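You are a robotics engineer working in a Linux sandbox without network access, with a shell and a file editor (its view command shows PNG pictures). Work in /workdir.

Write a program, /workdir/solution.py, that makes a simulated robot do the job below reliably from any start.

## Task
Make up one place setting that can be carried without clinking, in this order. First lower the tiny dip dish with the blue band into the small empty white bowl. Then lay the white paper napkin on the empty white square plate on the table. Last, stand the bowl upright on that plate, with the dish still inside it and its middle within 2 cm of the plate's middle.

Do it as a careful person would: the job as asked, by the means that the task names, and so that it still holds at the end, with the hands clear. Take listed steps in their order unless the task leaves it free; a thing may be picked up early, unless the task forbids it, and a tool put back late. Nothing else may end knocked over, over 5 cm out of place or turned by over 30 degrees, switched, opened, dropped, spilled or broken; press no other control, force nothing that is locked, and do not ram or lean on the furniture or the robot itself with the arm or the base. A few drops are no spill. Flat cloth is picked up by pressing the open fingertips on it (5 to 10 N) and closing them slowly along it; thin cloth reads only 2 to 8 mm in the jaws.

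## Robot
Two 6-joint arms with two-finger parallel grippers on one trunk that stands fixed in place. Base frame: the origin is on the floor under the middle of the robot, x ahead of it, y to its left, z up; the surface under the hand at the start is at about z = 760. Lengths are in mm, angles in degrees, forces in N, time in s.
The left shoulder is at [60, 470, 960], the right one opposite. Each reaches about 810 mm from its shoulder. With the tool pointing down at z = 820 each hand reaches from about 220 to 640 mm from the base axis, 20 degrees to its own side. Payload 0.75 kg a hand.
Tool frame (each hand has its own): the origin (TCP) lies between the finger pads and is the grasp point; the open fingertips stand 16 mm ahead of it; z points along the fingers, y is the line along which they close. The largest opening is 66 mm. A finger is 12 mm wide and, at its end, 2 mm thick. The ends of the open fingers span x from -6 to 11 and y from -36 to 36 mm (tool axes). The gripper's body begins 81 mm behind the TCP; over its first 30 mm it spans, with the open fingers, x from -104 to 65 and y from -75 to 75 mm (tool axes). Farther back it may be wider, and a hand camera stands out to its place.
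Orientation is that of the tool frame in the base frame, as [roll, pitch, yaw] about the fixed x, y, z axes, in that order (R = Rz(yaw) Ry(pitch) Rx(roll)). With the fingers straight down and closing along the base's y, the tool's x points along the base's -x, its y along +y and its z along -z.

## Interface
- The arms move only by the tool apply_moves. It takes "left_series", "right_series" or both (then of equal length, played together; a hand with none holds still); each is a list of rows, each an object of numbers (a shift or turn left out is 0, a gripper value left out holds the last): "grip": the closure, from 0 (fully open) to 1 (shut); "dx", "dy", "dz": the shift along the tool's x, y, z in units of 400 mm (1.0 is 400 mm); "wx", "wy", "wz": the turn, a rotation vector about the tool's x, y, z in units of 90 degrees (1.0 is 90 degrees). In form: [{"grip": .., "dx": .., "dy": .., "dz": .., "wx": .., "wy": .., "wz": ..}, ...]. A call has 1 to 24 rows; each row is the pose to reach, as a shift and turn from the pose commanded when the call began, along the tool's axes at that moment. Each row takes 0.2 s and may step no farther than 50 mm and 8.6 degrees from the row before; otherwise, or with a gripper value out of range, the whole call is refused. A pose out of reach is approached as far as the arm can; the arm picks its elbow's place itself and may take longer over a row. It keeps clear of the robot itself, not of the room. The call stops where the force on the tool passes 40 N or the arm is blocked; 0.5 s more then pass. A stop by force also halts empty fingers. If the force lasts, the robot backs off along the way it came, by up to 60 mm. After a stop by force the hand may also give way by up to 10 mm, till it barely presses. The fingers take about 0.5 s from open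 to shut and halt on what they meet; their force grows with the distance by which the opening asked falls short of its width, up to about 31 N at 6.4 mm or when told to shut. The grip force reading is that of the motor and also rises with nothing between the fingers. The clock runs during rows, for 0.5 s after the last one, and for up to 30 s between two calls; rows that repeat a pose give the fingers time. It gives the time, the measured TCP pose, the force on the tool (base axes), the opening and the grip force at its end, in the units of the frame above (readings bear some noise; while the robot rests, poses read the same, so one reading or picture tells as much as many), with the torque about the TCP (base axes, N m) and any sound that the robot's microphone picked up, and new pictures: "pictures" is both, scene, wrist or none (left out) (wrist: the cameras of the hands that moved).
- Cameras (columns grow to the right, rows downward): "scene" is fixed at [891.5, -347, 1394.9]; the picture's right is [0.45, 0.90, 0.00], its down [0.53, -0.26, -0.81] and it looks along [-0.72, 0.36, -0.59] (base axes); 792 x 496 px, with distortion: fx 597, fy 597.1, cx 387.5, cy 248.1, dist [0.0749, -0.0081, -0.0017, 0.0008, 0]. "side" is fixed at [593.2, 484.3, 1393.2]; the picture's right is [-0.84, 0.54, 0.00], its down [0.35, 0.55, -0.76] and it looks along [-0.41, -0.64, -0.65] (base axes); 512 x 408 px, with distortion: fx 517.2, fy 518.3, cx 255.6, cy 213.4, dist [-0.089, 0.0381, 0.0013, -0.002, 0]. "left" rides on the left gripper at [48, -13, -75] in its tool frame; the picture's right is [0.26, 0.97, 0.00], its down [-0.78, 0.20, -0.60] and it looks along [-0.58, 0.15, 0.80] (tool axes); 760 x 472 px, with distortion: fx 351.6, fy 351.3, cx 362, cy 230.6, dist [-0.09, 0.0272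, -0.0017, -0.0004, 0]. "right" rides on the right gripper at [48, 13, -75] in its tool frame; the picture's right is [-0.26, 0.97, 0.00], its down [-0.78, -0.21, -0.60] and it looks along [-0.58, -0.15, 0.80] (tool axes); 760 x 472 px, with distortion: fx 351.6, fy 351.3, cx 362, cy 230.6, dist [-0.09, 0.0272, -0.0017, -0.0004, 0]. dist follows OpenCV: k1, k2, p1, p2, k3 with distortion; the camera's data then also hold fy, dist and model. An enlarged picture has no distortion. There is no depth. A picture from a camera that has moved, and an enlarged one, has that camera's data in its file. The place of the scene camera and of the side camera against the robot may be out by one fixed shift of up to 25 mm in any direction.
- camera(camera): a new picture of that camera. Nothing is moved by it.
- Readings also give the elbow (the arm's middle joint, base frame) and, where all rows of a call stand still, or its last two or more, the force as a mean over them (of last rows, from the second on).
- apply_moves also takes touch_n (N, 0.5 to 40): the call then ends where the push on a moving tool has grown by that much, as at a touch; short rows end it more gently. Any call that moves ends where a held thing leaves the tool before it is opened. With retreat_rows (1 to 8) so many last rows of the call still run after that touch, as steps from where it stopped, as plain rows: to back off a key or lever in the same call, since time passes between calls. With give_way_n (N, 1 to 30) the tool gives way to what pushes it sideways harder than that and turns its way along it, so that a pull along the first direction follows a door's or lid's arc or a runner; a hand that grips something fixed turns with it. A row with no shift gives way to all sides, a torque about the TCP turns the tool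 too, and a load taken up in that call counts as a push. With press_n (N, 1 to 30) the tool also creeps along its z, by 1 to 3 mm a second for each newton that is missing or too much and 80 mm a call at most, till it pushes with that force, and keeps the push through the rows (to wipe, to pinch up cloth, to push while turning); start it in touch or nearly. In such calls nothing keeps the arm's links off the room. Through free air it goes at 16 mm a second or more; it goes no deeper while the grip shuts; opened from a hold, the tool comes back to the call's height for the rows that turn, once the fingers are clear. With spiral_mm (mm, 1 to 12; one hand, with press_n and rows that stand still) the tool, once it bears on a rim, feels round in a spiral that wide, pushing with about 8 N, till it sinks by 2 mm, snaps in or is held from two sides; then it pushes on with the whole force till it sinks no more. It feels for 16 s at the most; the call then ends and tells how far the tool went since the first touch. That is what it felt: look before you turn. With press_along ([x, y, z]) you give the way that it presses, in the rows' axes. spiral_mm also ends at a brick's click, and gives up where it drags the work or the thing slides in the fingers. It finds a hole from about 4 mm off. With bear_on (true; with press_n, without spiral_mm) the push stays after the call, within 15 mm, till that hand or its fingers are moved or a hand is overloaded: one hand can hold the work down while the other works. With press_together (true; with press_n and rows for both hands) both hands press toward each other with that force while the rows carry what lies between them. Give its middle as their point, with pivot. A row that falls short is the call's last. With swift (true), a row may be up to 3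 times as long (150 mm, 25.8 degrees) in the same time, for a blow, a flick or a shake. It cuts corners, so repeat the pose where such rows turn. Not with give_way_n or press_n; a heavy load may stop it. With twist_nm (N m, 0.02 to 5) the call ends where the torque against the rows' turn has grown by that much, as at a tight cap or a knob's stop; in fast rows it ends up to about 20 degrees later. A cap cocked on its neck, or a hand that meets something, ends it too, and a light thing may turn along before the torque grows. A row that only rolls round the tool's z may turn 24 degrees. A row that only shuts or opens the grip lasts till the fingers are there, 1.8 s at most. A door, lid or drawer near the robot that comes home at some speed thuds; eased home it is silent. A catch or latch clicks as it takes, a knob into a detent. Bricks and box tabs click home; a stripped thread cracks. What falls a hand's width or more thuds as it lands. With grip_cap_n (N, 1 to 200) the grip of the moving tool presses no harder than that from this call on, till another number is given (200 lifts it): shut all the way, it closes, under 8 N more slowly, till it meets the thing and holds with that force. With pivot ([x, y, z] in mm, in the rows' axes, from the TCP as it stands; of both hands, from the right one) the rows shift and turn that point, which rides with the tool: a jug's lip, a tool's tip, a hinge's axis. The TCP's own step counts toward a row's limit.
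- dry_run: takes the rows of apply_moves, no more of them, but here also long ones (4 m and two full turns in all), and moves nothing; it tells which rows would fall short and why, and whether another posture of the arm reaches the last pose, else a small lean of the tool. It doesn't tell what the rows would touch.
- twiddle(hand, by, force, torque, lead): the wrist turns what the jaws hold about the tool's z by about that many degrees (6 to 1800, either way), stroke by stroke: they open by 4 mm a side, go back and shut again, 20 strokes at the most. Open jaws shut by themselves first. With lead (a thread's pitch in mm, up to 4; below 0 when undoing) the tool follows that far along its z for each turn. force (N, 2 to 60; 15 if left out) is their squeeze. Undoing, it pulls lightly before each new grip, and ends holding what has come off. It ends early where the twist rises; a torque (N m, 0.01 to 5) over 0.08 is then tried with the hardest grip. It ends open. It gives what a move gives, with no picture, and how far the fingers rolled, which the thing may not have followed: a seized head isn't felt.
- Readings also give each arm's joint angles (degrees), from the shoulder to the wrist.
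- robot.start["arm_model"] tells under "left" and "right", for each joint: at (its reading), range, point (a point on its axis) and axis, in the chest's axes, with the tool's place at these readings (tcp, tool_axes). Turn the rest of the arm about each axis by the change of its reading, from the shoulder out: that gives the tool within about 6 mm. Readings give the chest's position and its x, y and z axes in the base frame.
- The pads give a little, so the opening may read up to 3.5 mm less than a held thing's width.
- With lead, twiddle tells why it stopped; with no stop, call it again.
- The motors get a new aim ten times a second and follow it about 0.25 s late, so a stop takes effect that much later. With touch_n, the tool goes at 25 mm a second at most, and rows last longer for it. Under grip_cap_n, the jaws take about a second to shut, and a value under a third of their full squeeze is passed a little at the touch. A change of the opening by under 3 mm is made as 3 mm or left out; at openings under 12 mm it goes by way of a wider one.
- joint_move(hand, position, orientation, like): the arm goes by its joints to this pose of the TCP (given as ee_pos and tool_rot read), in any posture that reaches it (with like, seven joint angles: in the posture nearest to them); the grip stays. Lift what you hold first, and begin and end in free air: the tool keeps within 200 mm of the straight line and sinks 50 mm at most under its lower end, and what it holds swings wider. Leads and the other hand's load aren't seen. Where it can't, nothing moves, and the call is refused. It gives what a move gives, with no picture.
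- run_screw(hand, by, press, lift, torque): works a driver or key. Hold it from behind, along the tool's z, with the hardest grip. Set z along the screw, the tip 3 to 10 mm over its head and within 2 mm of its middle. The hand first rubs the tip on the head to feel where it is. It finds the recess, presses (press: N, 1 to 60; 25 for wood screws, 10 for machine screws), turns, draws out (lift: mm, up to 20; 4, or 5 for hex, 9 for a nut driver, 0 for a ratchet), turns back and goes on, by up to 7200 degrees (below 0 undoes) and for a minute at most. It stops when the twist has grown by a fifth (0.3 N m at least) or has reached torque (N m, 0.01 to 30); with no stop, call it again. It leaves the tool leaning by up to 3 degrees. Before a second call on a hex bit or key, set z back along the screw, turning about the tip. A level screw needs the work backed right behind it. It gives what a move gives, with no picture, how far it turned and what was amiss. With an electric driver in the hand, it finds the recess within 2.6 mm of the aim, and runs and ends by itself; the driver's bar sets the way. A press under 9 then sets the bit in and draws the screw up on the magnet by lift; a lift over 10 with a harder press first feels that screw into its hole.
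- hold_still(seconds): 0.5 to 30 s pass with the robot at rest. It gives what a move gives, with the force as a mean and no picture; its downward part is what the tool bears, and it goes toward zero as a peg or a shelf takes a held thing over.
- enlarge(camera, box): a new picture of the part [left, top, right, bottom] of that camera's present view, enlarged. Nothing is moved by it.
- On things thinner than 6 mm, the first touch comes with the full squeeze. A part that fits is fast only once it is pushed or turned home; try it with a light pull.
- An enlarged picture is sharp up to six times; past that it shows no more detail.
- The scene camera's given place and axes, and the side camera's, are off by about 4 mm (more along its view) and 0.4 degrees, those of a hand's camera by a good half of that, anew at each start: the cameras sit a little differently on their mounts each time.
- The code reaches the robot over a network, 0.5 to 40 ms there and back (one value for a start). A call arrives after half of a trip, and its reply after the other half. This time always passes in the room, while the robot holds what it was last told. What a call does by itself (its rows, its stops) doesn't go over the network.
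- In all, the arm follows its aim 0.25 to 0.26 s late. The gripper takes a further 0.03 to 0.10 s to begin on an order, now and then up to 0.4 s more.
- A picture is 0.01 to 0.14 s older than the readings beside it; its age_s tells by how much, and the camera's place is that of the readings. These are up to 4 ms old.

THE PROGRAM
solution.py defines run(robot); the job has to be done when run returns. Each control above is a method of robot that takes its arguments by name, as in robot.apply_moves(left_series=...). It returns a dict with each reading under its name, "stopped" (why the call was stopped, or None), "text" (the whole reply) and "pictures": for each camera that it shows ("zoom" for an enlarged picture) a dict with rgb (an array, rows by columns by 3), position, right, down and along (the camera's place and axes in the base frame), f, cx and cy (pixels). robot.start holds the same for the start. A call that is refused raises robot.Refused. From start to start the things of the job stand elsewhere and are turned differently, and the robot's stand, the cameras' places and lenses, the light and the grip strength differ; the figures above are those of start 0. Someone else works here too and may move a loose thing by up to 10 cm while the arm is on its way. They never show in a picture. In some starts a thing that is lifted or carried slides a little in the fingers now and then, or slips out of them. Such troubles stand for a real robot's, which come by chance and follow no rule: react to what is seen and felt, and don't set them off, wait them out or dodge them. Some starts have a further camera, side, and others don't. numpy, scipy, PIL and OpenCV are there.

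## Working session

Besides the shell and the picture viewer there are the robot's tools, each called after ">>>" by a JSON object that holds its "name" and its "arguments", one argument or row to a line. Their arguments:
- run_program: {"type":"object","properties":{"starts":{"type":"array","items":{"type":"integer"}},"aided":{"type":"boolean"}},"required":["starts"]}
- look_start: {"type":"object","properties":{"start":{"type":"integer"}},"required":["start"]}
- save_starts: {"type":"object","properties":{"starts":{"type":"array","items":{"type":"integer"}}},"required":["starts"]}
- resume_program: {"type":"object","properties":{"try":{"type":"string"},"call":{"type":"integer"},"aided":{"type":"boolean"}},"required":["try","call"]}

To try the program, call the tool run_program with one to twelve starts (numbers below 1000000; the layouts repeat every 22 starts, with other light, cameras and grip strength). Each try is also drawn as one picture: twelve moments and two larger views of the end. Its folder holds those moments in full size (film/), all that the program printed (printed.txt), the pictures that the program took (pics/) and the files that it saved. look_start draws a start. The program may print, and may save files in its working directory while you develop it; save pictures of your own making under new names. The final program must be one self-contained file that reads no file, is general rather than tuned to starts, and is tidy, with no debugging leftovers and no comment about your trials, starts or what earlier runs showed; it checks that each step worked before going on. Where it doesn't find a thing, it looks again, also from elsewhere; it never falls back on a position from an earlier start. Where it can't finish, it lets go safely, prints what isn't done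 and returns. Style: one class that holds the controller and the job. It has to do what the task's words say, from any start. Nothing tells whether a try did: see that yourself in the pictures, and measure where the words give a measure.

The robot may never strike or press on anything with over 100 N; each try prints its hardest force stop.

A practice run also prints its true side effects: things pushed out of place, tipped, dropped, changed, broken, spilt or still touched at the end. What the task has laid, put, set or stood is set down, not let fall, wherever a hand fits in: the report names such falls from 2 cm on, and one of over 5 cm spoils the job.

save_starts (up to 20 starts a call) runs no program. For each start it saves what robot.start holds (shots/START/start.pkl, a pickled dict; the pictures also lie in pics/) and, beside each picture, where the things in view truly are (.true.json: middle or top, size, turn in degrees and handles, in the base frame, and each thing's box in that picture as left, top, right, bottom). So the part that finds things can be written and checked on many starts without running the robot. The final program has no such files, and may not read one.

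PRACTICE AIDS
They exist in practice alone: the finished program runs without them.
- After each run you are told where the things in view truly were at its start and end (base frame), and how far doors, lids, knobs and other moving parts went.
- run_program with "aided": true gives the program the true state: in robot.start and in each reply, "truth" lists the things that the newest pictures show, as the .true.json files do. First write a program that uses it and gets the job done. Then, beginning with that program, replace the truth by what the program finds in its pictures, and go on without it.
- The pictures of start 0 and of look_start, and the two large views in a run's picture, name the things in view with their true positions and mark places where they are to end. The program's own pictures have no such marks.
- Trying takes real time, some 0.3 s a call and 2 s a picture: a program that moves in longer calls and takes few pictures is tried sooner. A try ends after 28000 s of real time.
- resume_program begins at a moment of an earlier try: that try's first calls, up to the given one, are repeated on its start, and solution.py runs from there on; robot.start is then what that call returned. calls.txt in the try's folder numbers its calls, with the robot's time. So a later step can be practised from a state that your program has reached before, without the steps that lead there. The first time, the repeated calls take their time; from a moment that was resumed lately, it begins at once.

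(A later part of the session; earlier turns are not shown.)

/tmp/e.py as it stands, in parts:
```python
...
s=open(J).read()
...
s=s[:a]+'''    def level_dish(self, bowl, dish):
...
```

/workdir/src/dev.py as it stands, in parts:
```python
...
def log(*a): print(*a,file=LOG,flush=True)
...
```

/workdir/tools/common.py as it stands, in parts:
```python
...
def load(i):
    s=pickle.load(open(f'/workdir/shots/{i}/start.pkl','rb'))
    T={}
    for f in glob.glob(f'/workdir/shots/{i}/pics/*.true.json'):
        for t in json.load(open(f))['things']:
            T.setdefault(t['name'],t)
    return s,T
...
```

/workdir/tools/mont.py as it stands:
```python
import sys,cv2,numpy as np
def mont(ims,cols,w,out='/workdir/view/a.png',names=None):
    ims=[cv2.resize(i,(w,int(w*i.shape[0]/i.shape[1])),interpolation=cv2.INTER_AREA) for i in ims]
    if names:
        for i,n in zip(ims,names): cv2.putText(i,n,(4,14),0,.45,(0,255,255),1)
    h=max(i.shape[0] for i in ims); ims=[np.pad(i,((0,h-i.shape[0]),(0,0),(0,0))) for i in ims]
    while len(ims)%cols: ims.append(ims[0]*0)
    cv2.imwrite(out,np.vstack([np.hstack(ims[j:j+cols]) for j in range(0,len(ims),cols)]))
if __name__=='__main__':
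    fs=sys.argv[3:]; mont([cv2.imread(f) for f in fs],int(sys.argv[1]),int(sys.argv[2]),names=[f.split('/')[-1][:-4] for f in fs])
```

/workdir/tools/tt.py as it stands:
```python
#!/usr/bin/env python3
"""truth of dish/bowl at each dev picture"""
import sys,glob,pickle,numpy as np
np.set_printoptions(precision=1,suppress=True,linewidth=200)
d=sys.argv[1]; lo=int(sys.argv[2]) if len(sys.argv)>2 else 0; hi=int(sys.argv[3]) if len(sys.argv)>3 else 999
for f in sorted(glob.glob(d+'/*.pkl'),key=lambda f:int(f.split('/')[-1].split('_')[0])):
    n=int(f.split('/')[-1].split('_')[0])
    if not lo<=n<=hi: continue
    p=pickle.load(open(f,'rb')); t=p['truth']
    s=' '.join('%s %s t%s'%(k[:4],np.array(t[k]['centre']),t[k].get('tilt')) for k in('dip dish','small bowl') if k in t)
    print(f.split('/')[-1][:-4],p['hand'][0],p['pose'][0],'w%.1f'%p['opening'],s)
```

>>> {"name": "run_program", "arguments": {
  "starts": [0,1,3,10,11,12,13,14],
  "aided": true
}}

```text
start 0: the program ran to its end; ended at 109 s after 87 calls; force stops 0; side effects: none; picture: runs/026_start0/film.png
truly, at the start (base frame, mm): dip dish middle [514.0, 39.0, 775.0], turned -154.0 degrees; small bowl middle [364.0, 113.0, 788.0], turned -164.0 degrees; paper napkin middle [390.0, -340.0, 761.0], its own corners [[329.0, -305.0, 760.0], [349.0, -397.0, 760.0], [445.0, -379.0, 760.0], [427.0, -286.0, 761.0]], 100% lying open; plate at the table edge middle [335.0, -156.0, 770.0], turned 84.0 degrees; wrapper roller handle middle [259.0, 270.0, 817.0], turned to -0.0 degrees (shut 0.0, open 30.0); dough disc middle [412.0, 328.0, 765.0]; wrapper roller middle [241.0, 394.0, 780.0], turned to 0.0 degrees (shut 0.0, open 360.0); dough disc middle [347.0, 405.0, 765.0]
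truly, at the end (base frame, mm): dip dish middle [368.0, 113.0, 786.0], turned -108.0 degrees; small bowl middle [368.0, 113.0, 788.0], turned -159.0 degrees; paper napkin middle [390.0, -340.0, 761.0], its own corners [[329.0, -305.0, 760.0], [349.0, -397.0, 760.0], [445.0, -379.0, 760.0], [427.0, -286.0, 761.0]], 100% lying open; plate at the table edge middle [335.0, -156.0, 770.0], turned 84.0 degrees; chopsticks middle [460.0, -660.0, 764.0], turned -2.0 degrees; teaspoon middle [500.0, -580.0, 767.0], turned -10.0 degrees; wrapper roller handle middle [259.0, 270.0, 817.0], turned to -0.0 degrees (shut 0.0, open 30.0); wrapper roller middle [241.0, 394.0, 780.0], turned to 0.0 degrees (shut 0.0, open 360.0)
truly, parts that move: wrapper roller handle turns from 0 (shut) to 30 (open) degrees: -0 at the start, -0 to -0 on the way, -0 at the end; wrapper roller turns from 0 (shut) to 360 (open) degrees: 0 at the start, 0 to 0 on the way, 0 at the end; wrapper roller swivel turns from 0 (shut) to 360 (open) degrees: 0 at the start, 0 to 0 on the way, 0 at the end

start 1: the program ran to its end; ended at 343 s after 243 calls; force stops 0; side effects: none; picture: runs/026_start1/film.png
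truly, at the start (base frame, mm): dip dish middle [662.0, -168.0, 775.0], turned 108.0 degrees; small bowl middle [433.0, 80.0, 788.0], turned 146.0 degrees; paper napkin middle [440.0, -390.0, 761.0], its own corners [[379.0, -355.0, 760.0], [399.0, -447.0, 760.0], [495.0, -429.0, 760.0], [477.0, -336.0, 761.0]], 100% lying open; plate at the table edge middle [420.0, -200.0, 770.0], turned -90.0 degrees; wrapper roller handle middle [309.0, 220.0, 817.0], turned to -0.0 degrees (shut 0.0, open 30.0); dough disc middle [462.0, 278.0, 765.0]; wrapper roller middle [291.0, 344.0, 780.0], turned to 0.0 degrees (shut 0.0, open 360.0); dough disc middle [397.0, 355.0, 765.0]
truly, at the end (base frame, mm): dip dish middle [436.0, 17.0, 787.0], turned 132.0 degrees; small bowl middle [435.0, 16.0, 788.0], turned 131.0 degrees; paper napkin middle [440.0, -390.0, 761.0], its own corners [[379.0, -355.0, 760.0], [399.0, -447.0, 760.0], [495.0, -429.0, 760.0], [477.0, -336.0, 761.0]], 100% lying open; plate at the table edge middle [420.0, -200.0, 770.0], turned -90.0 degrees; wrapper roller handle middle [309.0, 220.0, 817.0], turned to -0.0 degrees (shut 0.0, open 30.0); chopsticks middle [510.0, -710.0, 764.0], turned -2.0 degrees; wrapper roller middle [291.0, 344.0, 780.0], turned to 0.0 degrees (shut 0.0, open 360.0); teaspoon middle [550.0, -630.0, 767.0], turned -10.0 degrees; wrapper roller swivel middle [276.0, 479.0, 781.0], turned to 0.0 degrees (shut 0.0, open 360.0)
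truly, parts that move: wrapper roller handle turns from 0 (shut) to 30 (open) degrees: -0 at the start, -0 to -0 on the way, -0 at the end; wrapper roller turns from 0 (shut) to 360 (open) degrees: 0 at the start, 0 to 0 on the way, 0 at the end; wrapper roller swivel turns from 0 (shut) to 360 (open) degrees: 0 at the start, 0 to 0 on the way, 0 at the end

start 3: the program ran to its end; ended at 118 s after 83 calls; force stops 0; side effects: none; picture: runs/026_start3/film.png
truly, at the start (base frame, mm): dip dish middle [558.0, -11.0, 775.0], turned -145.0 degrees; small bowl middle [281.0, 63.0, 788.0], turned 122.0 degrees; paper napkin middle [390.0, -340.0, 761.0], its own corners [[329.0, -305.0, 760.0], [349.0, -397.0, 760.0], [445.0, -379.0, 760.0], [427.0, -286.0, 761.0]], 100% lying open; plate at the table edge middle [358.0, -142.0, 770.0], turned -89.0 degrees; wrapper roller handle middle [258.0, 270.0, 817.0], turned to -0.0 degrees (shut 0.0, open 30.0); dough disc middle [412.0, 328.0, 765.0]; wrapper roller middle [241.0, 394.0, 780.0], turned to 0.0 degrees (shut 0.0, open 360.0); dough disc middle [347.0, 405.0, 765.0]
truly, at the end (base frame, mm): dip dish middle [291.0, 70.0, 786.0], turned -178.0 degrees; small bowl middle [291.0, 70.0, 788.0], turned 131.0 degrees; paper napkin middle [390.0, -340.0, 761.0], its own corners [[329.0, -305.0, 760.0], [349.0, -397.0, 760.0], [445.0, -379.0, 760.0], [427.0, -286.0, 761.0]], 100% lying open; plate at the table edge middle [358.0, -142.0, 770.0], turned -89.0 degrees; chopsticks middle [460.0, -660.0, 764.0], turned -2.0 degrees; teaspoon middle [500.0, -580.0, 767.0], turned -10.0 degrees; wrapper roller handle middle [258.0, 270.0, 817.0], turned to -0.0 degrees (shut 0.0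, open 30.0); wrapper roller middle [241.0, 394.0, 780.0], turned to 0.0 degrees (shut 0.0, open 360.0)
truly, parts that move: wrapper roller handle turns from 0 (shut) to 30 (open) degrees: -0 at the start, -0 to -0 on the way, -0 at the end; wrapper roller turns from 0 (shut) to 360 (open) degrees: 0 at the start, 0 to 0 on the way, 0 at the end; wrapper roller swivel turns from 0 (shut) to 360 (open) degrees: 0 at the start, 0 to 0 on the way, 0 at the end

start 10: the program ran to its end; ended at 108 s after 84 calls; force stops 0; side effects: none; picture: runs/026_start10/film.png
truly, at the start (base frame, mm): dip dish middle [563.0, 117.0, 775.0], turned -162.0 degrees; small bowl middle [311.0, 124.0, 788.0], turned 140.0 degrees; paper napkin middle [440.0, -290.0, 761.0], its own corners [[379.0, -255.0, 760.0], [399.0, -347.0, 760.0], [495.0, -329.0, 760.0], [477.0, -236.0, 761.0]], 100% lying open; plate at the table edge middle [378.0, -87.0, 770.0], turned 2.0 degrees; wrapper roller handle middle [308.0, 320.0, 817.0], turned to -0.0 degrees (shut 0.0, open 30.0); dough disc middle [462.0, 378.0, 765.0]; wrapper roller middle [291.0, 444.0, 780.0], turned to 0.0 degrees (shut 0.0, open 360.0); dough disc middle [397.0, 455.0, 765.0]
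truly, at the end (base frame, mm): dip dish middle [314.0, 147.0, 786.0], turned -111.0 degrees; small bowl middle [314.0, 147.0, 788.0], turned 172.0 degrees; paper napkin middle [440.0, -290.0, 761.0], its own corners [[379.0, -255.0, 760.0], [399.0, -347.0, 760.0], [495.0, -329.0, 760.0], [477.0, -236.0, 761.0]], 100% lying open; plate at the table edge middle [378.0, -87.0, 770.0], turned 2.0 degrees; chopsticks middle [510.0, -610.0, 764.0], turned -2.0 degrees; wrapper roller handle middle [308.0, 320.0, 817.0], turned to -0.0 degrees (shut 0.0, open 30.0); teaspoon middle [550.0, -530.0, 767.0], turned -10.0 degrees; wrapper roller middle [291.0, 444.0, 780.0], turned to 0.0 degrees (shut 0.0, open 360.0)
truly, parts that move: wrapper roller handle turns from 0 (shut) to 30 (open) degrees: -0 at the start, -0 to -0 on the way, -0 at the end; wrapper roller turns from 0 (shut) to 360 (open) degrees: 0 at the start, 0 to 0 on the way, 0 at the end; wrapper roller swivel turns from 0 (shut) to 360 (open) degrees: 0 at the start, 0 to 0 on the way, 0 at the end

start 11: the program ran to its end; ended at 232 s after 165 calls; force stops 0; side effects: none; picture: runs/026_start11/film.png
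truly, at the start (base frame, mm): dip dish middle [613.0, -107.0, 775.0], turned 163.0 degrees; small bowl middle [339.0, 9.0, 788.0], turned 93.0 degrees; paper napkin middle [440.0, -390.0, 761.0], its own corners [[379.0, -355.0, 760.0], [399.0, -447.0, 760.0], [495.0, -429.0, 760.0], [477.0, -336.0, 761.0]], 100% lying open; plate at the table edge middle [407.0, -203.0, 770.0], turned 88.0 degrees; wrapper roller handle middle [309.0, 220.0, 817.0], turned to -0.0 degrees (shut 0.0, open 30.0); wrapper roller middle [291.0, 344.0, 780.0], turned to 0.0 degrees (shut 0.0, open 360.0); dough disc middle [462.0, 278.0, 765.0]; dough disc middle [397.0, 355.0, 765.0]
truly, at the end (base frame, mm): dip dish middle [343.0, 14.0, 786.0], turned 174.0 degrees; small bowl middle [343.0, 14.0, 788.0], turned 97.0 degrees; paper napkin middle [440.0, -390.0, 761.0], its own corners [[379.0, -355.0, 760.0], [399.0, -447.0, 760.0], [495.0, -429.0, 760.0], [477.0, -336.0, 761.0]], 100% lying open; plate at the table edge middle [407.0, -203.0, 770.0], turned 88.0 degrees; wrapper roller handle middle [309.0, 220.0, 817.0], turned to -0.0 degrees (shut 0.0, open 30.0); chopsticks middle [510.0, -710.0, 764.0], turned -2.0 degrees; wrapper roller middle [291.0, 344.0, 780.0], turned to 0.0 degrees (shut 0.0, open 360.0); teaspoon middle [550.0, -630.0, 767.0], turned -10.0 degrees; wrapper roller swivel middle [276.0, 479.0, 781.0], turned to 0.0 degrees (shut 0.0, open 360.0)
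truly, parts that move: wrapper roller handle turns from 0 (shut) to 30 (open) degrees: -0 at the start, -0 to -0 on the way, -0 at the end; wrapper roller turns from 0 (shut) to 360 (open) degrees: 0 at the start, 0 to 0 on the way, 0 at the end; wrapper roller swivel turns from 0 (shut) to 360 (open) degrees: 0 at the start, 0 to 0 on the way, 0 at the end

start 12: the program ran to its end; ended at 214 s after 157 calls; force stops 0; side effects: rice bowl was dropped, not set down; picture: runs/026_start12/film.png
truly, at the start (base frame, mm): dip dish middle [614.0, 108.0, 775.0], turned 48.0 degrees; small bowl middle [373.0, 120.0, 788.0], turned -84.0 degrees; paper napkin middle [440.0, -240.0, 761.0], its own corners [[379.0, -205.0, 760.0], [399.0, -297.0, 760.0], [495.0, -279.0, 760.0], [477.0, -186.0, 761.0]], 100% lying open; plate at the table edge middle [420.0, -50.0, 770.0], turned -90.0 degrees; wrapper roller handle middle [308.0, 370.0, 817.0], turned to -0.0 degrees (shut 0.0, open 30.0); dough disc middle [462.0, 428.0, 765.0]; wrapper roller middle [291.0, 494.0, 780.0], turned to 0.0 degrees (shut 0.0, open 360.0); dough disc middle [397.0, 505.0, 765.0]
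truly, at the end (base frame, mm): dip dish middle [397.0, 122.0, 787.0], turned 108.0 degrees; small bowl middle [397.0, 120.0, 788.0], turned -73.0 degrees; paper napkin middle [440.0, -240.0, 761.0], its own corners [[379.0, -205.0, 760.0], [399.0, -297.0, 760.0], [495.0, -279.0, 760.0], [477.0, -186.0, 761.0]], 100% lying open; plate at the table edge middle [420.0, -50.0, 770.0], turned -90.0 degrees; chopsticks middle [510.0, -560.0, 764.0], turned -2.0 degrees; wrapper roller handle middle [308.0, 370.0, 817.0], turned to -0.0 degrees (shut 0.0, open 30.0); teaspoon middle [550.0, -480.0, 767.0], turned -10.0 degrees
truly, parts that move: wrapper roller handle turns from 0 (shut) to 30 (open) degrees: -0 at the start, -0 to -0 on the way, -0 at the end; wrapper roller turns from 0 (shut) to 360 (open) degrees: 0 at the start, 0 to 0 on the way, 0 at the end; wrapper roller swivel turns from 0 (shut) to 360 (open) degrees: 0 at the start, 0 to 0 on the way, 0 at the end

start 13: the program ran to its end; ended at 218 s after 162 calls; force stops 0; side effects: none; picture: runs/026_start13/film.png
truly, at the start (base frame, mm): dip dish middle [579.0, -174.0, 775.0], turned -103.0 degrees; small bowl middle [449.0, 17.0, 788.0], turned -103.0 degrees; paper napkin middle [390.0, -440.0, 761.0], its own corners [[329.0, -405.0, 760.0], [349.0, -497.0, 760.0], [445.0, -479.0, 760.0], [427.0, -386.0, 761.0]], 100% lying open; plate at the table edge middle [391.0, -186.0, 770.0], turned -163.0 degrees; wrapper roller handle middle [258.0, 170.0, 817.0], turned to -0.0 degrees (shut 0.0, open 30.0); dough disc middle [412.0, 228.0, 765.0]; wrapper roller middle [241.0, 294.0, 780.0], turned to 0.0 degrees (shut 0.0, open 360.0); dough disc middle [347.0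, 305.0, 765.0]
truly, at the end (base frame, mm): dip dish middle [467.0, 5.0, 787.0], turned -41.0 degrees; small bowl middle [466.0, 5.0, 788.0], turned -94.0 degrees; paper napkin middle [390.0, -440.0, 761.0], its own corners [[329.0, -405.0, 760.0], [349.0, -497.0, 760.0], [445.0, -479.0, 760.0], [427.0, -386.0, 761.0]], 100% lying open; plate at the table edge middle [391.0, -186.0, 770.0], turned -163.0 degrees; wrapper roller handle middle [258.0, 170.0, 817.0], turned to -0.0 degrees (shut 0.0, open 30.0); wrapper roller middle [241.0, 294.0, 780.0], turned to 0.0 degrees (shut 0.0, open 360.0); wrapper roller swivel middle [226.0, 429.0, 781.0], turned to 0.0 degrees (shut 0.0, open 360.0); teaspoon middle [500.0, -680.0, 767.0], turned -10.0 degrees; chopsticks middle [460.0, -760.0, 764.0], turned -2.0 degrees; dough disc middle [347.0, 305.0, 765.0]
truly, parts that move: wrapper roller handle turns from 0 (shut) to 30 (open) degrees: -0 at the start, -0 to -0 on the way, -0 at the end; wrapper roller turns from 0 (shut) to 360 (open) degrees: 0 at the start, 0 to 0 on the way, 0 at the end; wrapper roller swivel turns from 0 (shut) to 360 (open) degrees: 0 at the start, 0 to 0 on the way, 0 at the end

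start 14: the program ran to its end; ended at 153 s after 113 calls; force stops 0; side effects: none; picture: runs/026_start14/film.png
truly, at the start (base frame, mm): dip dish middle [661.0, -161.0, 775.0], turned -14.0 degrees; small bowl middle [406.0, 1.0, 788.0], turned -83.0 degrees; paper napkin middle [390.0, -440.0, 761.0], its own corners [[329.0, -405.0, 760.0], [349.0, -497.0, 760.0], [445.0, -479.0, 760.0], [427.0, -386.0, 761.0]], 100% lying open; plate at the table edge middle [415.0, -214.0, 770.0], turned -178.0 degrees; wrapper roller handle middle [259.0, 170.0, 817.0], turned to -0.0 degrees (shut 0.0, open 30.0); dough disc middle [412.0, 228.0, 765.0]; wrapper roller middle [241.0, 294.0, 780.0], turned to 0.0 degrees (shut 0.0, open 360.0); dough disc middle [347.0, 305.0, 765.0]; dumpling middle [705.0, -434.0, 774.0]; flour bowl middle [727.0, 33.0, 790.0], turned -90.0 degrees; dumpling middle [714.0, -507.0, 773.0]; dumpling middle [743.0, -428.0, 773.0]; teaspoon middle [500.0, -680.0, 767.0], turned -10.0 degrees
truly, at the end (base frame, mm): dip dish middle [436.0, 11.0, 786.0], turned -6.0 degrees; small bowl middle [436.0, 11.0, 788.0], turned -57.0 degrees; paper napkin middle [390.0, -440.0, 761.0], its own corners [[329.0, -405.0, 760.0], [349.0, -497.0, 760.0], [445.0, -479.0, 760.0], [427.0, -386.0, 761.0]], 100% lying open; plate at the table edge middle [415.0, -214.0, 770.0], turned -178.0 degrees; wrapper roller handle middle [259.0, 170.0, 817.0], turned to -0.0 degrees (shut 0.0, open 30.0); wrapper roller middle [241.0, 294.0, 780.0], turned to 0.0 degrees (shut 0.0, open 360.0); teaspoon middle [500.0, -680.0, 767.0], turned -10.0 degrees; chopsticks middle [460.0, -760.0, 764.0], turned -2.0 degrees; wrapper roller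 swivel middle [226.0, 429.0, 781.0], turned to 0.0 degrees (shut 0.0, open 360.0); dough disc middle [347.0, 305.0, 765.0]
truly, parts that move: wrapper roller handle turns from 0 (shut) to 30 (open) degrees: -0 at the start, -0 to -0 on the way, -0 at the end; wrapper roller turns from 0 (shut) to 360 (open) degrees: 0 at the start, 0 to 0 on the way, 0 at the end; wrapper roller swivel turns from 0 (shut) to 360 (open) degrees: 0 at the start, 0 to 0 on the way, 0 at the end
```

```bash
cd /workdir && cat > tools/hh <<'E'
#!/bin/bash
for d in $@; do echo "== $d"; grep -E '##|SETBACK|SOUND|touch_down|release' $d/log.txt | sed -e 's/  */ /g' -e 's/\[ /[/g' -e 's/## //' -e 's/\(touch_down -\?[0-9]*\)\.[0-9]* w.*/\1/' -e 's/^\[\([0-9]*\) t.*release/rel@\1/' | cut -c1-70 | tr '\n' ';' ; echo; done
E
chmod +x tools/hh; tools/hh runs/026*; tools/sm 'runs/026*' | cut -c1-700
```

```text
== runs/026_start0
rel@33 ;astride (0,0,-2) t0 bowl [364 111 788] 0 w 20.7;shut C1 (0,0,-2) t2 bowl [363 112 789] 2 w 3.1;astride (0,0,-2) t0 bowl [364 112 788] 0 w 20.9;shut C2 (0,0,-2) t5 bowl [365 112 792] 5 w 2.5;astride (0,0,-2) t0 bowl [365 112 788] 0 w 21.1;shut C0 (0,0,-2) t4 bowl [367 113 792] 4 w 2.5;
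== runs/026_start1
 touch_down 1;rel@19 ;!!!! SETBACK stopped in row 7 (right hand): the held thing left the to;rel@68 ; touch_down 4;wiped (-3,-3,1) t16 bowl [433 19 788] 0 w 0.0; touch_down 10;wiped (-3,-3,1) t16 bowl [433 19 788] 0 w 0.0; touch_down 9;wiped (-3,-2,1) t16 bowl [433 18 788] 0 w 0.0;astride (-3,-2,1) t16 bowl [433 18 788] 0 w 21.4;shut C1 (-3,-2,1) t17 bowl [433 19 790] 3 w 2.7; touch_down 5;wiped (-3,-3,1) t16 bowl [433 18 788] 0 w 0.0; touch_down 7;wiped (-3,-3,1) t16 bowl [434 18 788] 0 w 0.0; touch_down 4;wiped (-3,-4,1) t15 bowl [434 18 788] 0 w 0.0;astride (-3,-3,1) t15 bowl [434 18 788] 0 w 20.5;shut C2 (-3,-2,1) t15 bowl [434 17 788] 0 w 5.0; touch_down 6;wiped (-3,-2,1) t15 bowl [435 17 788] 0 w 0.0; touch_down 4;wiped (-3,-3,1) t15 bowl [436 17 788] 0 w 0.0; touch_down 4;wiped (-3,-3,1) t15 bowl [436 16 788] 0 w 0.0;astride (-3,-2,1) t15 bowl [436 16 788] 0 w 21.1;shut C0 (0,2,-1) t4 bowl [435 17 790] 2 w 3.2;
== runs/026_start10
rel@31 ;astride (1,-0,-2) t1 bowl [308 124 788] 0 w 20.7;shut C2 (0,0,-2) t4 bowl [308 136 791] 4 w 4.1;astride (0,0,-2) t0 bowl [310 136 788] 0 w 21.1;shut C0 (-2,0,-2) t4 bowl [313 144 792] 6 w 2.4;astride (1,-0,-2) t1 bowl [313 142 788] 0 w 21.1;shut C1 (0,0,-2) t1 bowl [314 147 788] 0 w 4.4;
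== runs/026_start11
rel@34 ; touch_down 6;wiped (-4,2,1) t16 bowl [341 12 788] 0 w 0.0; touch_down 4;wiped (-3,1,1) t15 bowl [341 12 788] 0 w 0.0; touch_down 3;wiped (-4,0,1) t15 bowl [342 11 788] 0 w 0.0;astride (-4,1,1) t15 bowl [342 11 788] 0 w 20.8;shut C0 (-4,1,1) t14 bowl [341 14 789] 3 w 2.6; touch_down 6;wiped (-4,2,1) t15 bowl [342 13 788] 0 w 0.0; touch_down 4;wiped (-4,2,1) t15 bowl [342 13 788] 0 w 0.0; touch_down 8;wiped (-4,1,1) t15 bowl [342 13 788] 0 w 0.0;astride (-4,1,1) t16 bowl [342 13 788] 0 w 21.6;shut C1 (1,2,-1) t7 bowl [343 14 791] 4 w 2.6;astride (0,0,-2) t1 bowl [343 12 788] 0 w 21.2;shut C2 (0,0,-3) t1 bowl [343 14 789] 0 w 5.0;
== runs/026_start12
rel@31 ; touch_down 6;wiped (-4,-1,1) t15 bowl [377 126 788] 0 w 0.0; touch_down 6;wiped (-4,0,1) t15 bowl [378 125 788] 0 w 0.0; touch_down 5;wiped (-5,-1,1) t15 bowl [380 125 788] 0 w 0.0;astride (-5,-1,1) t15 bowl [380 125 788] 0 w 20.8;shut C1 (-4,-2,0) t15 bowl [386 123 790] 2 w 4.2; touch_down 4;wiped (-4,-1,1) t14 bowl [387 122 788] 0 w 0.0; touch_down 6;wiped (-4,-1,1) t14 bowl [387 122 788] 0 w 0.0; touch_down 6;wiped (-4,-2,0) t13 bowl [388 122 788] 0 w 0.0;astride (-4,-2,0) t13 bowl [388 122 788] 0 w 20.8;shut C2 (3,-0,-1) t10 bowl [394 118 792] 5 w 2.6;astride (1,-0,-1) t2 bowl [395 118 788] 0 w 21.2;shut C0 (0,2,-2) t4 bowl [395 121 791] 3 w 4.0;
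== runs/026_start13
rel@33 ; touch_down 9;wiped (-1,-4,1) t18 bowl [449 21 788] 0 w 0.0; touch_down 12;wiped (-2,-5,1) t18 bowl [451 20 788] 0 w 0.0; touch_down 12;wiped (-0,-4,1) t15 bowl [452 19 788] 0 w 0.0;astride (-0,-4,1) t15 bowl [452 19 788] 0 w 21.0;shut C2 (0,-5,1) t21 bowl [454 16 792] 4 w 3.8; touch_down 11;wiped (1,-4,1) t16 bowl [455 13 788] 0 w 0.0; touch_down 8;wiped (-0,-5,1) t16 bowl [456 13 788] 0 w 0.0; touch_down 11;wiped (-0,-4,1) t16 bowl [457 11 788] 0 w 0.0;astride (-0,-4,1) t16 bowl [457 11 788] 0 w 21.0;shut C0 (0,0,-2) t5 bowl [463 10 793] 5 w 2.4;astride (0,0,-2) t0 bowl [463 10 788] 0 w 21.3;shut C1 (5,-0,1) t20 bowl [464 6 791] 3 w 3.5;
== runs/026_start14
rel@30 ; touch_down 2;wiped (-0,1,-1) t3 bowl [409 4 788] 0 w 0.0;astride (-1,1,-1) t3 bowl [409 4 788] 0 w 20.9;shut C1 (3,4,1) t18 bowl [419 12 791] 4 w 3.2; touch_down 10;wiped (-0,1,-2) t0 bowl [420 10 788] 0 w 0.0;astride (-0,1,-2) t0 bowl [420 10 788] 0 w 20.9;shut C2 (0,0,-2) t6 bowl [427 12 793] 6 w 2.5;astride (0,0,-2) t0 bowl [428 12 788] 0 w 21.2;shut C0 (0,0,-2) t3 bowl [435 12 792] 3 w 3.6;
== runs/026_start3
rel@29 ;astride (0,0,-2) t1 bowl [283 61 788] 0 w 21.2;shut C2 (1,0,-1) t1 bowl [285 62 788] 0 w 5.3;astride (0,0,-2) t0 bowl [287 63 788] 0 w 21.1;shut C0 (1,0,-2) t6 bowl [289 67 792] 5 w 3.7;astride (0,0,-2) t0 bowl [290 67 788] 0 w 21.2;shut C1 (0,-1,-2) t4 bowl [289 71 791] 4 w 2.7;
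026_start0 r:survey@0 l:take d@12 d15 d12 d12 d12 d12 tilt1/0 tilt0/0 d8 tilt1/0 tilt2/0 d12 tilt2/0 tilt2/0 d15 tilt2/0
026_start1 r:survey@0 l:take b@8 d16 d17 l:set_aside@16 td1 r:take d@30 d15 d13 !!row 7 (right hand): the held thing left the to r:take d@51 d14 d15 d11 d11 d12 tilt16/16 l:level_dish@74 td4 tilt16/16 l:level_dish@88 td10 tilt16/16 l:level_dish@100 td10 tilt15/16 l:level_dish@113 tilt15/16 d12 tilt15/16 l:level_dish@129 td5 tilt15/16 l:level_dish@141 td7 tilt15/16 l:level_dish@155 td4 tilt15/15 l:level_dish@167 tilt15/15 d12 tilt15/15 l:level_dish@183 td6 tilt15/15 l:level_dish@196 td4 tilt15/15 l:level_dish@210 td4 tilt15/15 l:level_dish@224 tilt15/15 d13 tilt2/3
026_start10 r:survey@0 l:take d@12 d13 d13 d12 d12 d10 tilt1/1 tilt1/1 d15 tilt1/0 tilt0/0 d12 tilt1/1 tilt1/1 d13 tilt2/0
026_start11 r:survey@0 r:take d@12 d12 d16 d16 d16 d15 tilt18/18 l:level_dish@40 td7 tilt15/16 l:level_dish@52 td5 tilt15/15 l:level_dish@65 td4 tilt14/15 l:level_dish@79 tilt14/15 d10 tilt14/15 l:level_dish@94 td6 tilt14/15 l:level_dish@106 td5 tilt14/15 l:level_dish@119 td8 tilt14/15 l:level_dish@132 tilt14/15 d11 tilt3/1 tilt3/1 d13 tilt3/0
026_start12 r:survey@0 l:take d@12 d16 d15 d14 d14 d15 tilt15/16 l:level_dish@36 td6 tilt15/15 l:level_dish@48 td7 tilt14/15 l:level_dish@60 td6 tilt14/15 l:level_dish@72 tilt14/15 d10 tilt14/14 l:level_dish@88 td5 tilt13/14 l:level_dish@100 td6 tilt13/14 l:level_dish@112 td6 tilt12/13 l:level_dish@125 tilt12/13 d11 tilt0/2 tilt1/2 d11 tilt4/3
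026_start13 r:survey@0 r:take d@12 d15 d14 d14 d14 d13 tilt18/18 l:level_dish@39 td9 tilt62/18 l:level_dish@52 td12 tilt17/18 l:level_dish@64 td12 tilt16/15 l:level_dish@76 tilt16/15 d14 tilt17/17 l:level_dish@91 td11 tilt16/16 l:level_dish@103 td9 tilt15/16 l:level_dish@115 td12 tilt16/16 l:level_dish@129 tilt17/16 d13 tilt3/0 tilt3/0 d15 tilt4/2
026_start14 r:survey@0 r:take d@12 d13 d12 d12 d14 d14 tilt11/10 r:level_dish@35 td2 tilt3/3 tilt3/3 d11 tilt9/10 l:level_dish@65 td11 tilt0/0 tilt3/0 d14 tilt3/0 tilt1/0 d14 tilt3/0
026_start3 r:survey@0 r:take d@12 d16 d12 d12 d13 d11 tilt2/1 tilt1/1 d12 tilt2/0 tilt2/0 d16 tilt2/0 tilt1/0 d11 tilt2/0
```

```bash
cd /workdir && grep -rl "rice bowl" --include=*.json --include=*.txt . | head; python3 - <<'E'
import json
for t in json.load(open('/workdir/shots/12/pics/000_scene.true.json')) if isinstance(json.load(open('/workdir/shots/12/pics/000_scene.true.json')),list) else json.load(open('/workdir/shots/12/pics/000_scene.true.json')).get('things',[]):
    if 'bowl' in t['name'] or 'dish' in t['name']: print(t)
E
ls runs/026_start12 | grep -v -E 'jpg|pkl'; tools/lg runs/026_start12/log.txt | sed -n 10,48p
```

```text
{'name': 'dip dish', 'centre': [614.0, 108.0, 775.0], 'size': [85.0, 83.0, 30.0], 'yaw': 48.0, 'tilt': 0, 'foot_top_z': [760.0, 790.0], 'box': [403, 391, 461, 450]}
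{'name': 'small bowl', 'centre': [373.0, 120.0, 788.0], 'size': [108.0, 105.0, 57.0], 'yaw': -84.0, 'tilt': 0, 'foot_top_z': [760.0, 817.0], 'box': [426, 257, 488, 313]}
calls.txt
film
film.png
log.txt
mov.txt
pics
printed.txt
solution.py
 07_l_bowl b0.72 s0.72 v0.96 [373. 115.8 811.8] lean 1.8 T:bowl [373 120 788] tilt 0
 08_l_dish b0.00 s0.22 v1.00 [368.8 119.1 802. ] lean 9.9 T:dish [614 108 775] tilt 0
 09_scene_bowl b0.89 s0.89 v1.00 [387.5 113.7 821.7] lean 0.2 T:bowl [373 120 788] tilt 0
 10_side_bowl b0.71 s0.71 v1.00 [389.4 91.6 832.7] lean 0.1 T:bowl [373 120 788] tilt 0
 11_l_dish b0.92 s0.92 v1.00 [615. 106.3 792.7] lean 2.0 T:dish [614 108 775] tilt 0
[12 t23] left take dish
 12_l_dish b0.92 s0.92 v0.74 [611.9 105. 790.4] lean 0.5 T:dish [614 108 775] tilt 0
 13_l_dish b0.00 s0.87 v0.67 [612.9 105.7 790.6] lean 0.1 T:dish [614 108 775] tilt 0
 rim_in_fingers [0.4 16.2] w 24.3
 14_l_dish b0.00 s0.91 v0.52 [617.5 105.8 818.1] lean 4.1 T:dish [616 110 804] tilt 5
 rim_in_fingers [2.5 15.5] w 8.5
 held [3.4 42.1 12.6] [0.7 30.7 -95.2] gf 30.7
 15_scene_bowl b0.47 s0.47 v1.00 [387.5 113.9 821.3] lean 0.1 T:bowl [373 120 788] tilt 0
[22 t33] left lower_dish 
 16_l_dish b0.00 s0.89 v0.52 [498.3 109.6 818.7] lean 1.1 T:dish [497 110 805] tilt 1
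 rim_in_fingers [2.2 14.5] w 8.3
 held [3.3 41.7 13.8] [2.4 30.9 -95.1] gf 30.9
 17_scene_bowl b0.25 s0.25 v1.00 [488.8 -17.6 821.8] lean 0.0 T:bowl [373 120 788] tilt 0
 18_side_bowl b0.29 s0.29 v1.00 [450.9 155. 833. ] lean 0.0 T:bowl [373 120 788] tilt 0
 19_l_dish b0.00 s0.94 v0.50 [374.9 115.5 861.1] lean 0.8 T:dish [376 116 845] tilt 1
 rim_in_fingers [1.9 14.2] w 8.3
 held [3.3 41.5 13.8] [1.1 30.2 -95.3] gf 30.8
 20_l_bowl b0.00 s0.38 v0.22 [374.2 121. 811.1] lean 0.1 T:bowl [373 120 788] tilt 0
 21_l_dish b0.00 s0.90 v0.52 [380.6 122.2 823.3] lean 1.1 T:dish [379 123 809] tilt 1
 rim_in_fingers [2.5 15. ] w 8.3
 held [3.6 41.9 13.5] [2.3 31.5 -94.9] gf 31.1
 22_l_bowl b0.00 s0.41 v0.29 [380.2 120.4 808.5] lean 0.1 T:bowl [374 120 789] tilt 1
[31 t46] left release 
[33 t49] left nest_dish 
 23_l_bowl b0.77 s0.77 v0.95 [373.7 124.5 812.4] lean 1.1 T:bowl [376 126 788] tilt 0
 24_l_dish b0.00 s0.93 v1.00 [373.9 125.1 804.1] lean 15.1 T:dish [372 125 789] tilt 16
[36 t52] left level_dish bowl dish
 25_l_bowl b0.72 s0.76 v0.67 [377.8 123.2 814.2] lean 0.8 T:bowl [376 126 788] tilt 0
 touch_down 6.236895617378877 w 0.0
## wiped (-4,-1,1) t15 bowl [377 126 788] 0 w 0.0
[45 t65] left nest_dish 
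 26_l_bowl b0.80 s0.80 v0.90 [374.2 122.3 813.5] lean 0.3 T:bowl [377 126 788] tilt 0
 27_l_dish b0.00 s0.95 v1.00 [372.5 123.4 803.4] lean 15.1 T:dish [373 125 789] tilt 15
[48 t67] left level_dish bowl dish
```

View /workdir/runs/026_start12/film.png

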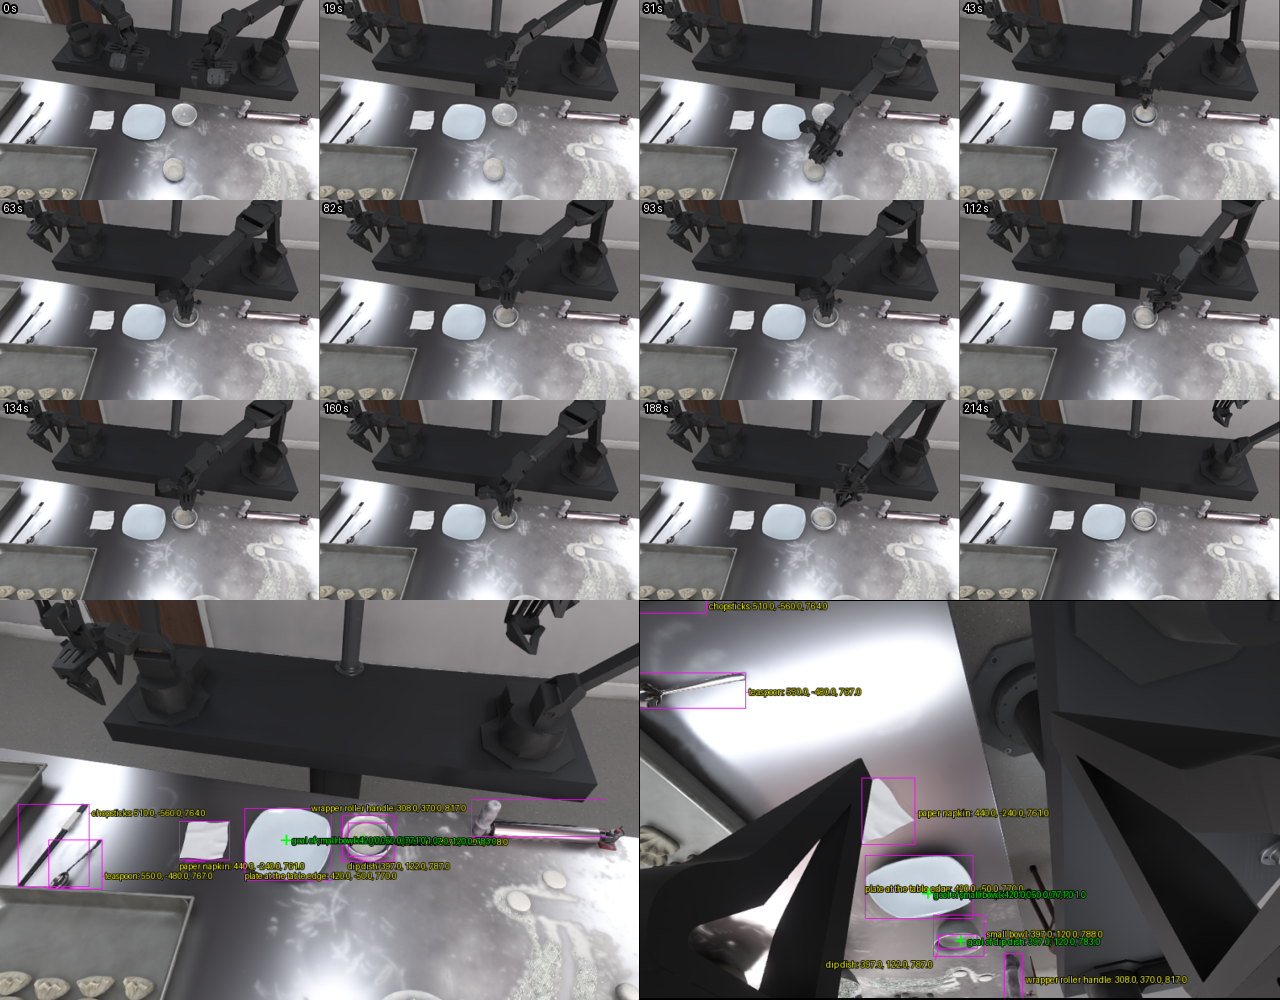

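```bash
cd /workdir && sed -n 26,38p runs/026_start12/calls.txt | cut -c1-200; echo 'def run(robot):
    robot.hold_still(seconds=1)' > solution.py
```

```text
26 36.8 s camera
27 39.6 s apply_moves
28 39.6 s camera
29 43.0 s apply_moves
30 43.0 s camera
31 45.8 s apply_moves
32 47.1 s apply_moves
33 49.2 s apply_moves
34 50.6 s apply_moves
35 51.7 s apply_moves
36 51.7 s camera
37 54.2 s apply_moves
38 54.2 s camera
```

>>> {"name": "resume_program", "arguments": {
  "try": "026_start12",
  "call": 35
}}

```text
start 12: the program ran to its end; ended at 53 s after 1 calls; force stops 0; side effects: rice bowl was dropped, not set down; picture: runs/027_start12/film.png
truly, at the start (base frame, mm): dip dish middle [614.0, 108.0, 775.0], turned 48.0 degrees; small bowl middle [373.0, 120.0, 788.0], turned -84.0 degrees; paper napkin middle [440.0, -240.0, 761.0], its own corners [[379.0, -205.0, 760.0], [399.0, -297.0, 760.0], [495.0, -279.0, 760.0], [477.0, -186.0, 761.0]], 100% lying open; plate at the table edge middle [420.0, -50.0, 770.0], turned -90.0 degrees; wrapper roller handle middle [308.0, 370.0, 817.0], turned to -0.0 degrees (shut 0.0, open 30.0); dough disc middle [462.0, 428.0, 765.0]; wrapper roller middle [291.0, 494.0, 780.0], turned to 0.0 degrees (shut 0.0, open 360.0); dough disc middle [397.0, 505.0, 765.0]
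truly, at the end (base frame, mm): dip dish middle [372.0, 125.0, 789.0], turned 88.0 degrees; small bowl middle [376.0, 126.0, 788.0], turned -85.0 degrees; paper napkin middle [440.0, -240.0, 761.0], its own corners [[379.0, -205.0, 760.0], [399.0, -297.0, 760.0], [495.0, -279.0, 760.0], [477.0, -186.0, 761.0]], 100% lying open; plate at the table edge middle [420.0, -50.0, 770.0], turned -90.0 degrees; wrapper roller handle middle [308.0, 370.0, 817.0], turned to -0.0 degrees (shut 0.0, open 30.0); chopsticks middle [510.0, -560.0, 764.0], turned -2.0 degrees; dough disc middle [462.0, 428.0, 765.0]; wrapper roller middle [291.0, 494.0, 780.0], turned to 0.0 degrees (shut 0.0, open 360.0); teaspoon middle [550.0, -480.0, 767.0], turned -10.0 degrees; dough disc middle [397.0, 505.0, 765.0]
truly, parts that move: wrapper roller handle turns from 0 (shut) to 30 (open) degrees: -0 at the start, -0 to -0 on the way, -0 at the end; wrapper roller turns from 0 (shut) to 360 (open) degrees: 0 at the start, 0 to 0 on the way, 0 at the end; wrapper roller swivel turns from 0 (shut) to 360 (open) degrees: 0 at the start, 0 to 0 on the way, 0 at the end
```

```bash
cd /workdir && cat > solution.py <<'E'
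import numpy as np
from PIL import Image
def run(robot):
    def tr(tag):
        r=robot.camera(camera='left'); T={t['name']:t for t in r['truth']}
        Image.fromarray(r['pictures']['left']['rgb']).save('z_%s.png'%tag)
        d,b=T['dip dish'],T['small bowl']
        print(tag,d['centre'],d.get('tilt'),d['foot_top_z'],'|',b['centre'],b.get('tilt'),b['foot_top_z'],r.get('left_ee_pos'),r.get('left_grip_width'))
    tr('a')
    robot.apply_moves(left_series=[{'grip':1-13.3/66}]*4); tr('b')
    for k in range(4):
        robot.apply_moves(left_series=[{'dz':-4.5/400},{'dz':-9/400}]); tr('c%d'%k)
E
```

```text
(no output)
```

>>> {"name": "resume_program", "arguments": {
  "try": "026_start12",
  "call": 31,
  "aided": true
}}

```text
start 12: the program ran to its end; ended at 52 s after 11 calls; force stops 0; side effects: vinegar dish is still touched; rice bowl is still touched; picture: runs/028_start12/film.png
truly, at the start (base frame, mm): dip dish middle [614.0, 108.0, 775.0], turned 48.0 degrees; small bowl middle [373.0, 120.0, 788.0], turned -84.0 degrees; paper napkin middle [440.0, -240.0, 761.0], its own corners [[379.0, -205.0, 760.0], [399.0, -297.0, 760.0], [495.0, -279.0, 760.0], [477.0, -186.0, 761.0]], 100% lying open; plate at the table edge middle [420.0, -50.0, 770.0], turned -90.0 degrees; wrapper roller handle middle [308.0, 370.0, 817.0], turned to -0.0 degrees (shut 0.0, open 30.0); dough disc middle [462.0, 428.0, 765.0]; wrapper roller middle [291.0, 494.0, 780.0], turned to 0.0 degrees (shut 0.0, open 360.0); dough disc middle [397.0, 505.0, 765.0]
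truly, at the end (base frame, mm): dip dish middle [369.0, 120.0, 813.0], turned 83.0 degrees; small bowl middle [369.0, 119.0, 807.0], turned -87.0 degrees; paper napkin middle [440.0, -240.0, 761.0], its own corners [[379.0, -205.0, 760.0], [399.0, -297.0, 760.0], [495.0, -279.0, 760.0], [477.0, -186.0, 761.0]], 100% lying open; plate at the table edge middle [420.0, -50.0, 770.0], turned -90.0 degrees; wrapper roller handle middle [308.0, 370.0, 817.0], turned to -0.0 degrees (shut 0.0, open 30.0); chopsticks middle [510.0, -560.0, 764.0], turned -2.0 degrees; dough disc middle [462.0, 428.0, 765.0]; wrapper roller middle [291.0, 494.0, 780.0], turned to 0.0 degrees (shut 0.0, open 360.0); teaspoon middle [550.0, -480.0, 767.0], turned -10.0 degrees; dough disc middle [397.0, 505.0, 765.0]
truly, parts that move: wrapper roller handle turns from 0 (shut) to 30 (open) degrees: -0 at the start, -0 to -0 on the way, -0 at the end; wrapper roller turns from 0 (shut) to 360 (open) degrees: 0 at the start, 0 to 0 on the way, 0 at the end; wrapper roller swivel turns from 0 (shut) to 360 (open) degrees: 0 at the start, 0 to 0 on the way, 0 at the end
a [381.0, 117.0, 806.0] 17 [778.0, 834.0] | [380.0, 118.0, 794.0] 14 [752.0, 836.0] None None
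b [380.0, 118.0, 803.0] 22 [771.0, 835.0] | [380.0, 119.0, 795.0] 20 [749.0, 841.0] None None
c0 [379.0, 119.0, 803.0] 22 [771.0, 836.0] | [379.0, 119.0, 795.0] 20 [750.0, 841.0] None None
c1 [376.0, 120.0, 802.0] 20 [770.0, 834.0] | [376.0, 120.0, 795.0] 20 [750.0, 840.0] None None
c2 [372.0, 121.0, 804.0] 16 [775.0, 834.0] | [371.0, 120.0, 797.0] 17 [754.0, 840.0] None None
c3 [369.0, 120.0, 813.0] 16 [784.0, 843.0] | [369.0, 119.0, 807.0] 17 [764.0, 850.0] None None
```

```bash
cd /workdir && python3 tools/mont.py 2 700 runs/026_start12/22_l_bowl.jpg runs/028_start12/z_a.png runs/028_start12/z_b.png runs/028_start12/z_c3.png; tools/tt.py runs/026_start12 19 23; sed -n 8,16p runs/026_start12/mov.txt
```

```text
19_l_dish l [333.2 112.1 859.5] w8.3 dip  [376. 116. 845.] t1 smal [373. 120. 788.] t0
20_l_bowl l [333.2 112.1 859.5] w8.3 dip  [376. 116. 845.] t1 smal [373. 120. 788.] t0
21_l_dish l [336.5 118.6 823.6] w8.3 dip  [379. 123. 809.] t1 smal [374. 120. 789.] t1
22_l_bowl l [336.5 118.6 823.6] w8.3 dip  [379. 123. 809.] t1 smal [374. 120. 789.] t1
23_l_bowl l [305.8 139.5 906.5] w66.0 dip  [372. 125. 789.] t16 smal [376. 126. 788.] t0
17 l None 4 0 1 D620 dq2 3.3 err -0.5 0.7 -0.8 ms 0.07 0.06
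20 l dish 8 1 1 D620 dq2 -2.5 err 0.3 0.2 -1.3 ms 0.04 0.07
23 l dish 22.0 1 1 D536 dq2 -17.0 err 1.8 -0.5 0.5 ms -0.05 0.12
27 l dish 22.0 1 1 D450 dq2 -16.2 err 0.9 0.9 0.5 ms -0.04 0.12
29 l dish 5 1 1 D447 dq2 3.3 err -0.2 1.2 0.4 ms -0.03 0.13
31 l dish 3 0 1 D454 dq2 2.4 err 3.2 -3.5 5.5 ms -0.03 0.13
33 l None 5 0 1 D445 dq2 -4.0 err -2.7 -0.7 -4.3 ms -0.03 0.13
34 l None 20 1 1 D444 dq2 -4.3 err -1.1 -0.0 -3.1 ms -0.15 0.20
35 l None 35 1 1 D411 dq2 -8.2 err 1.1 0.0 2.0 ms -0.09 0.16
```

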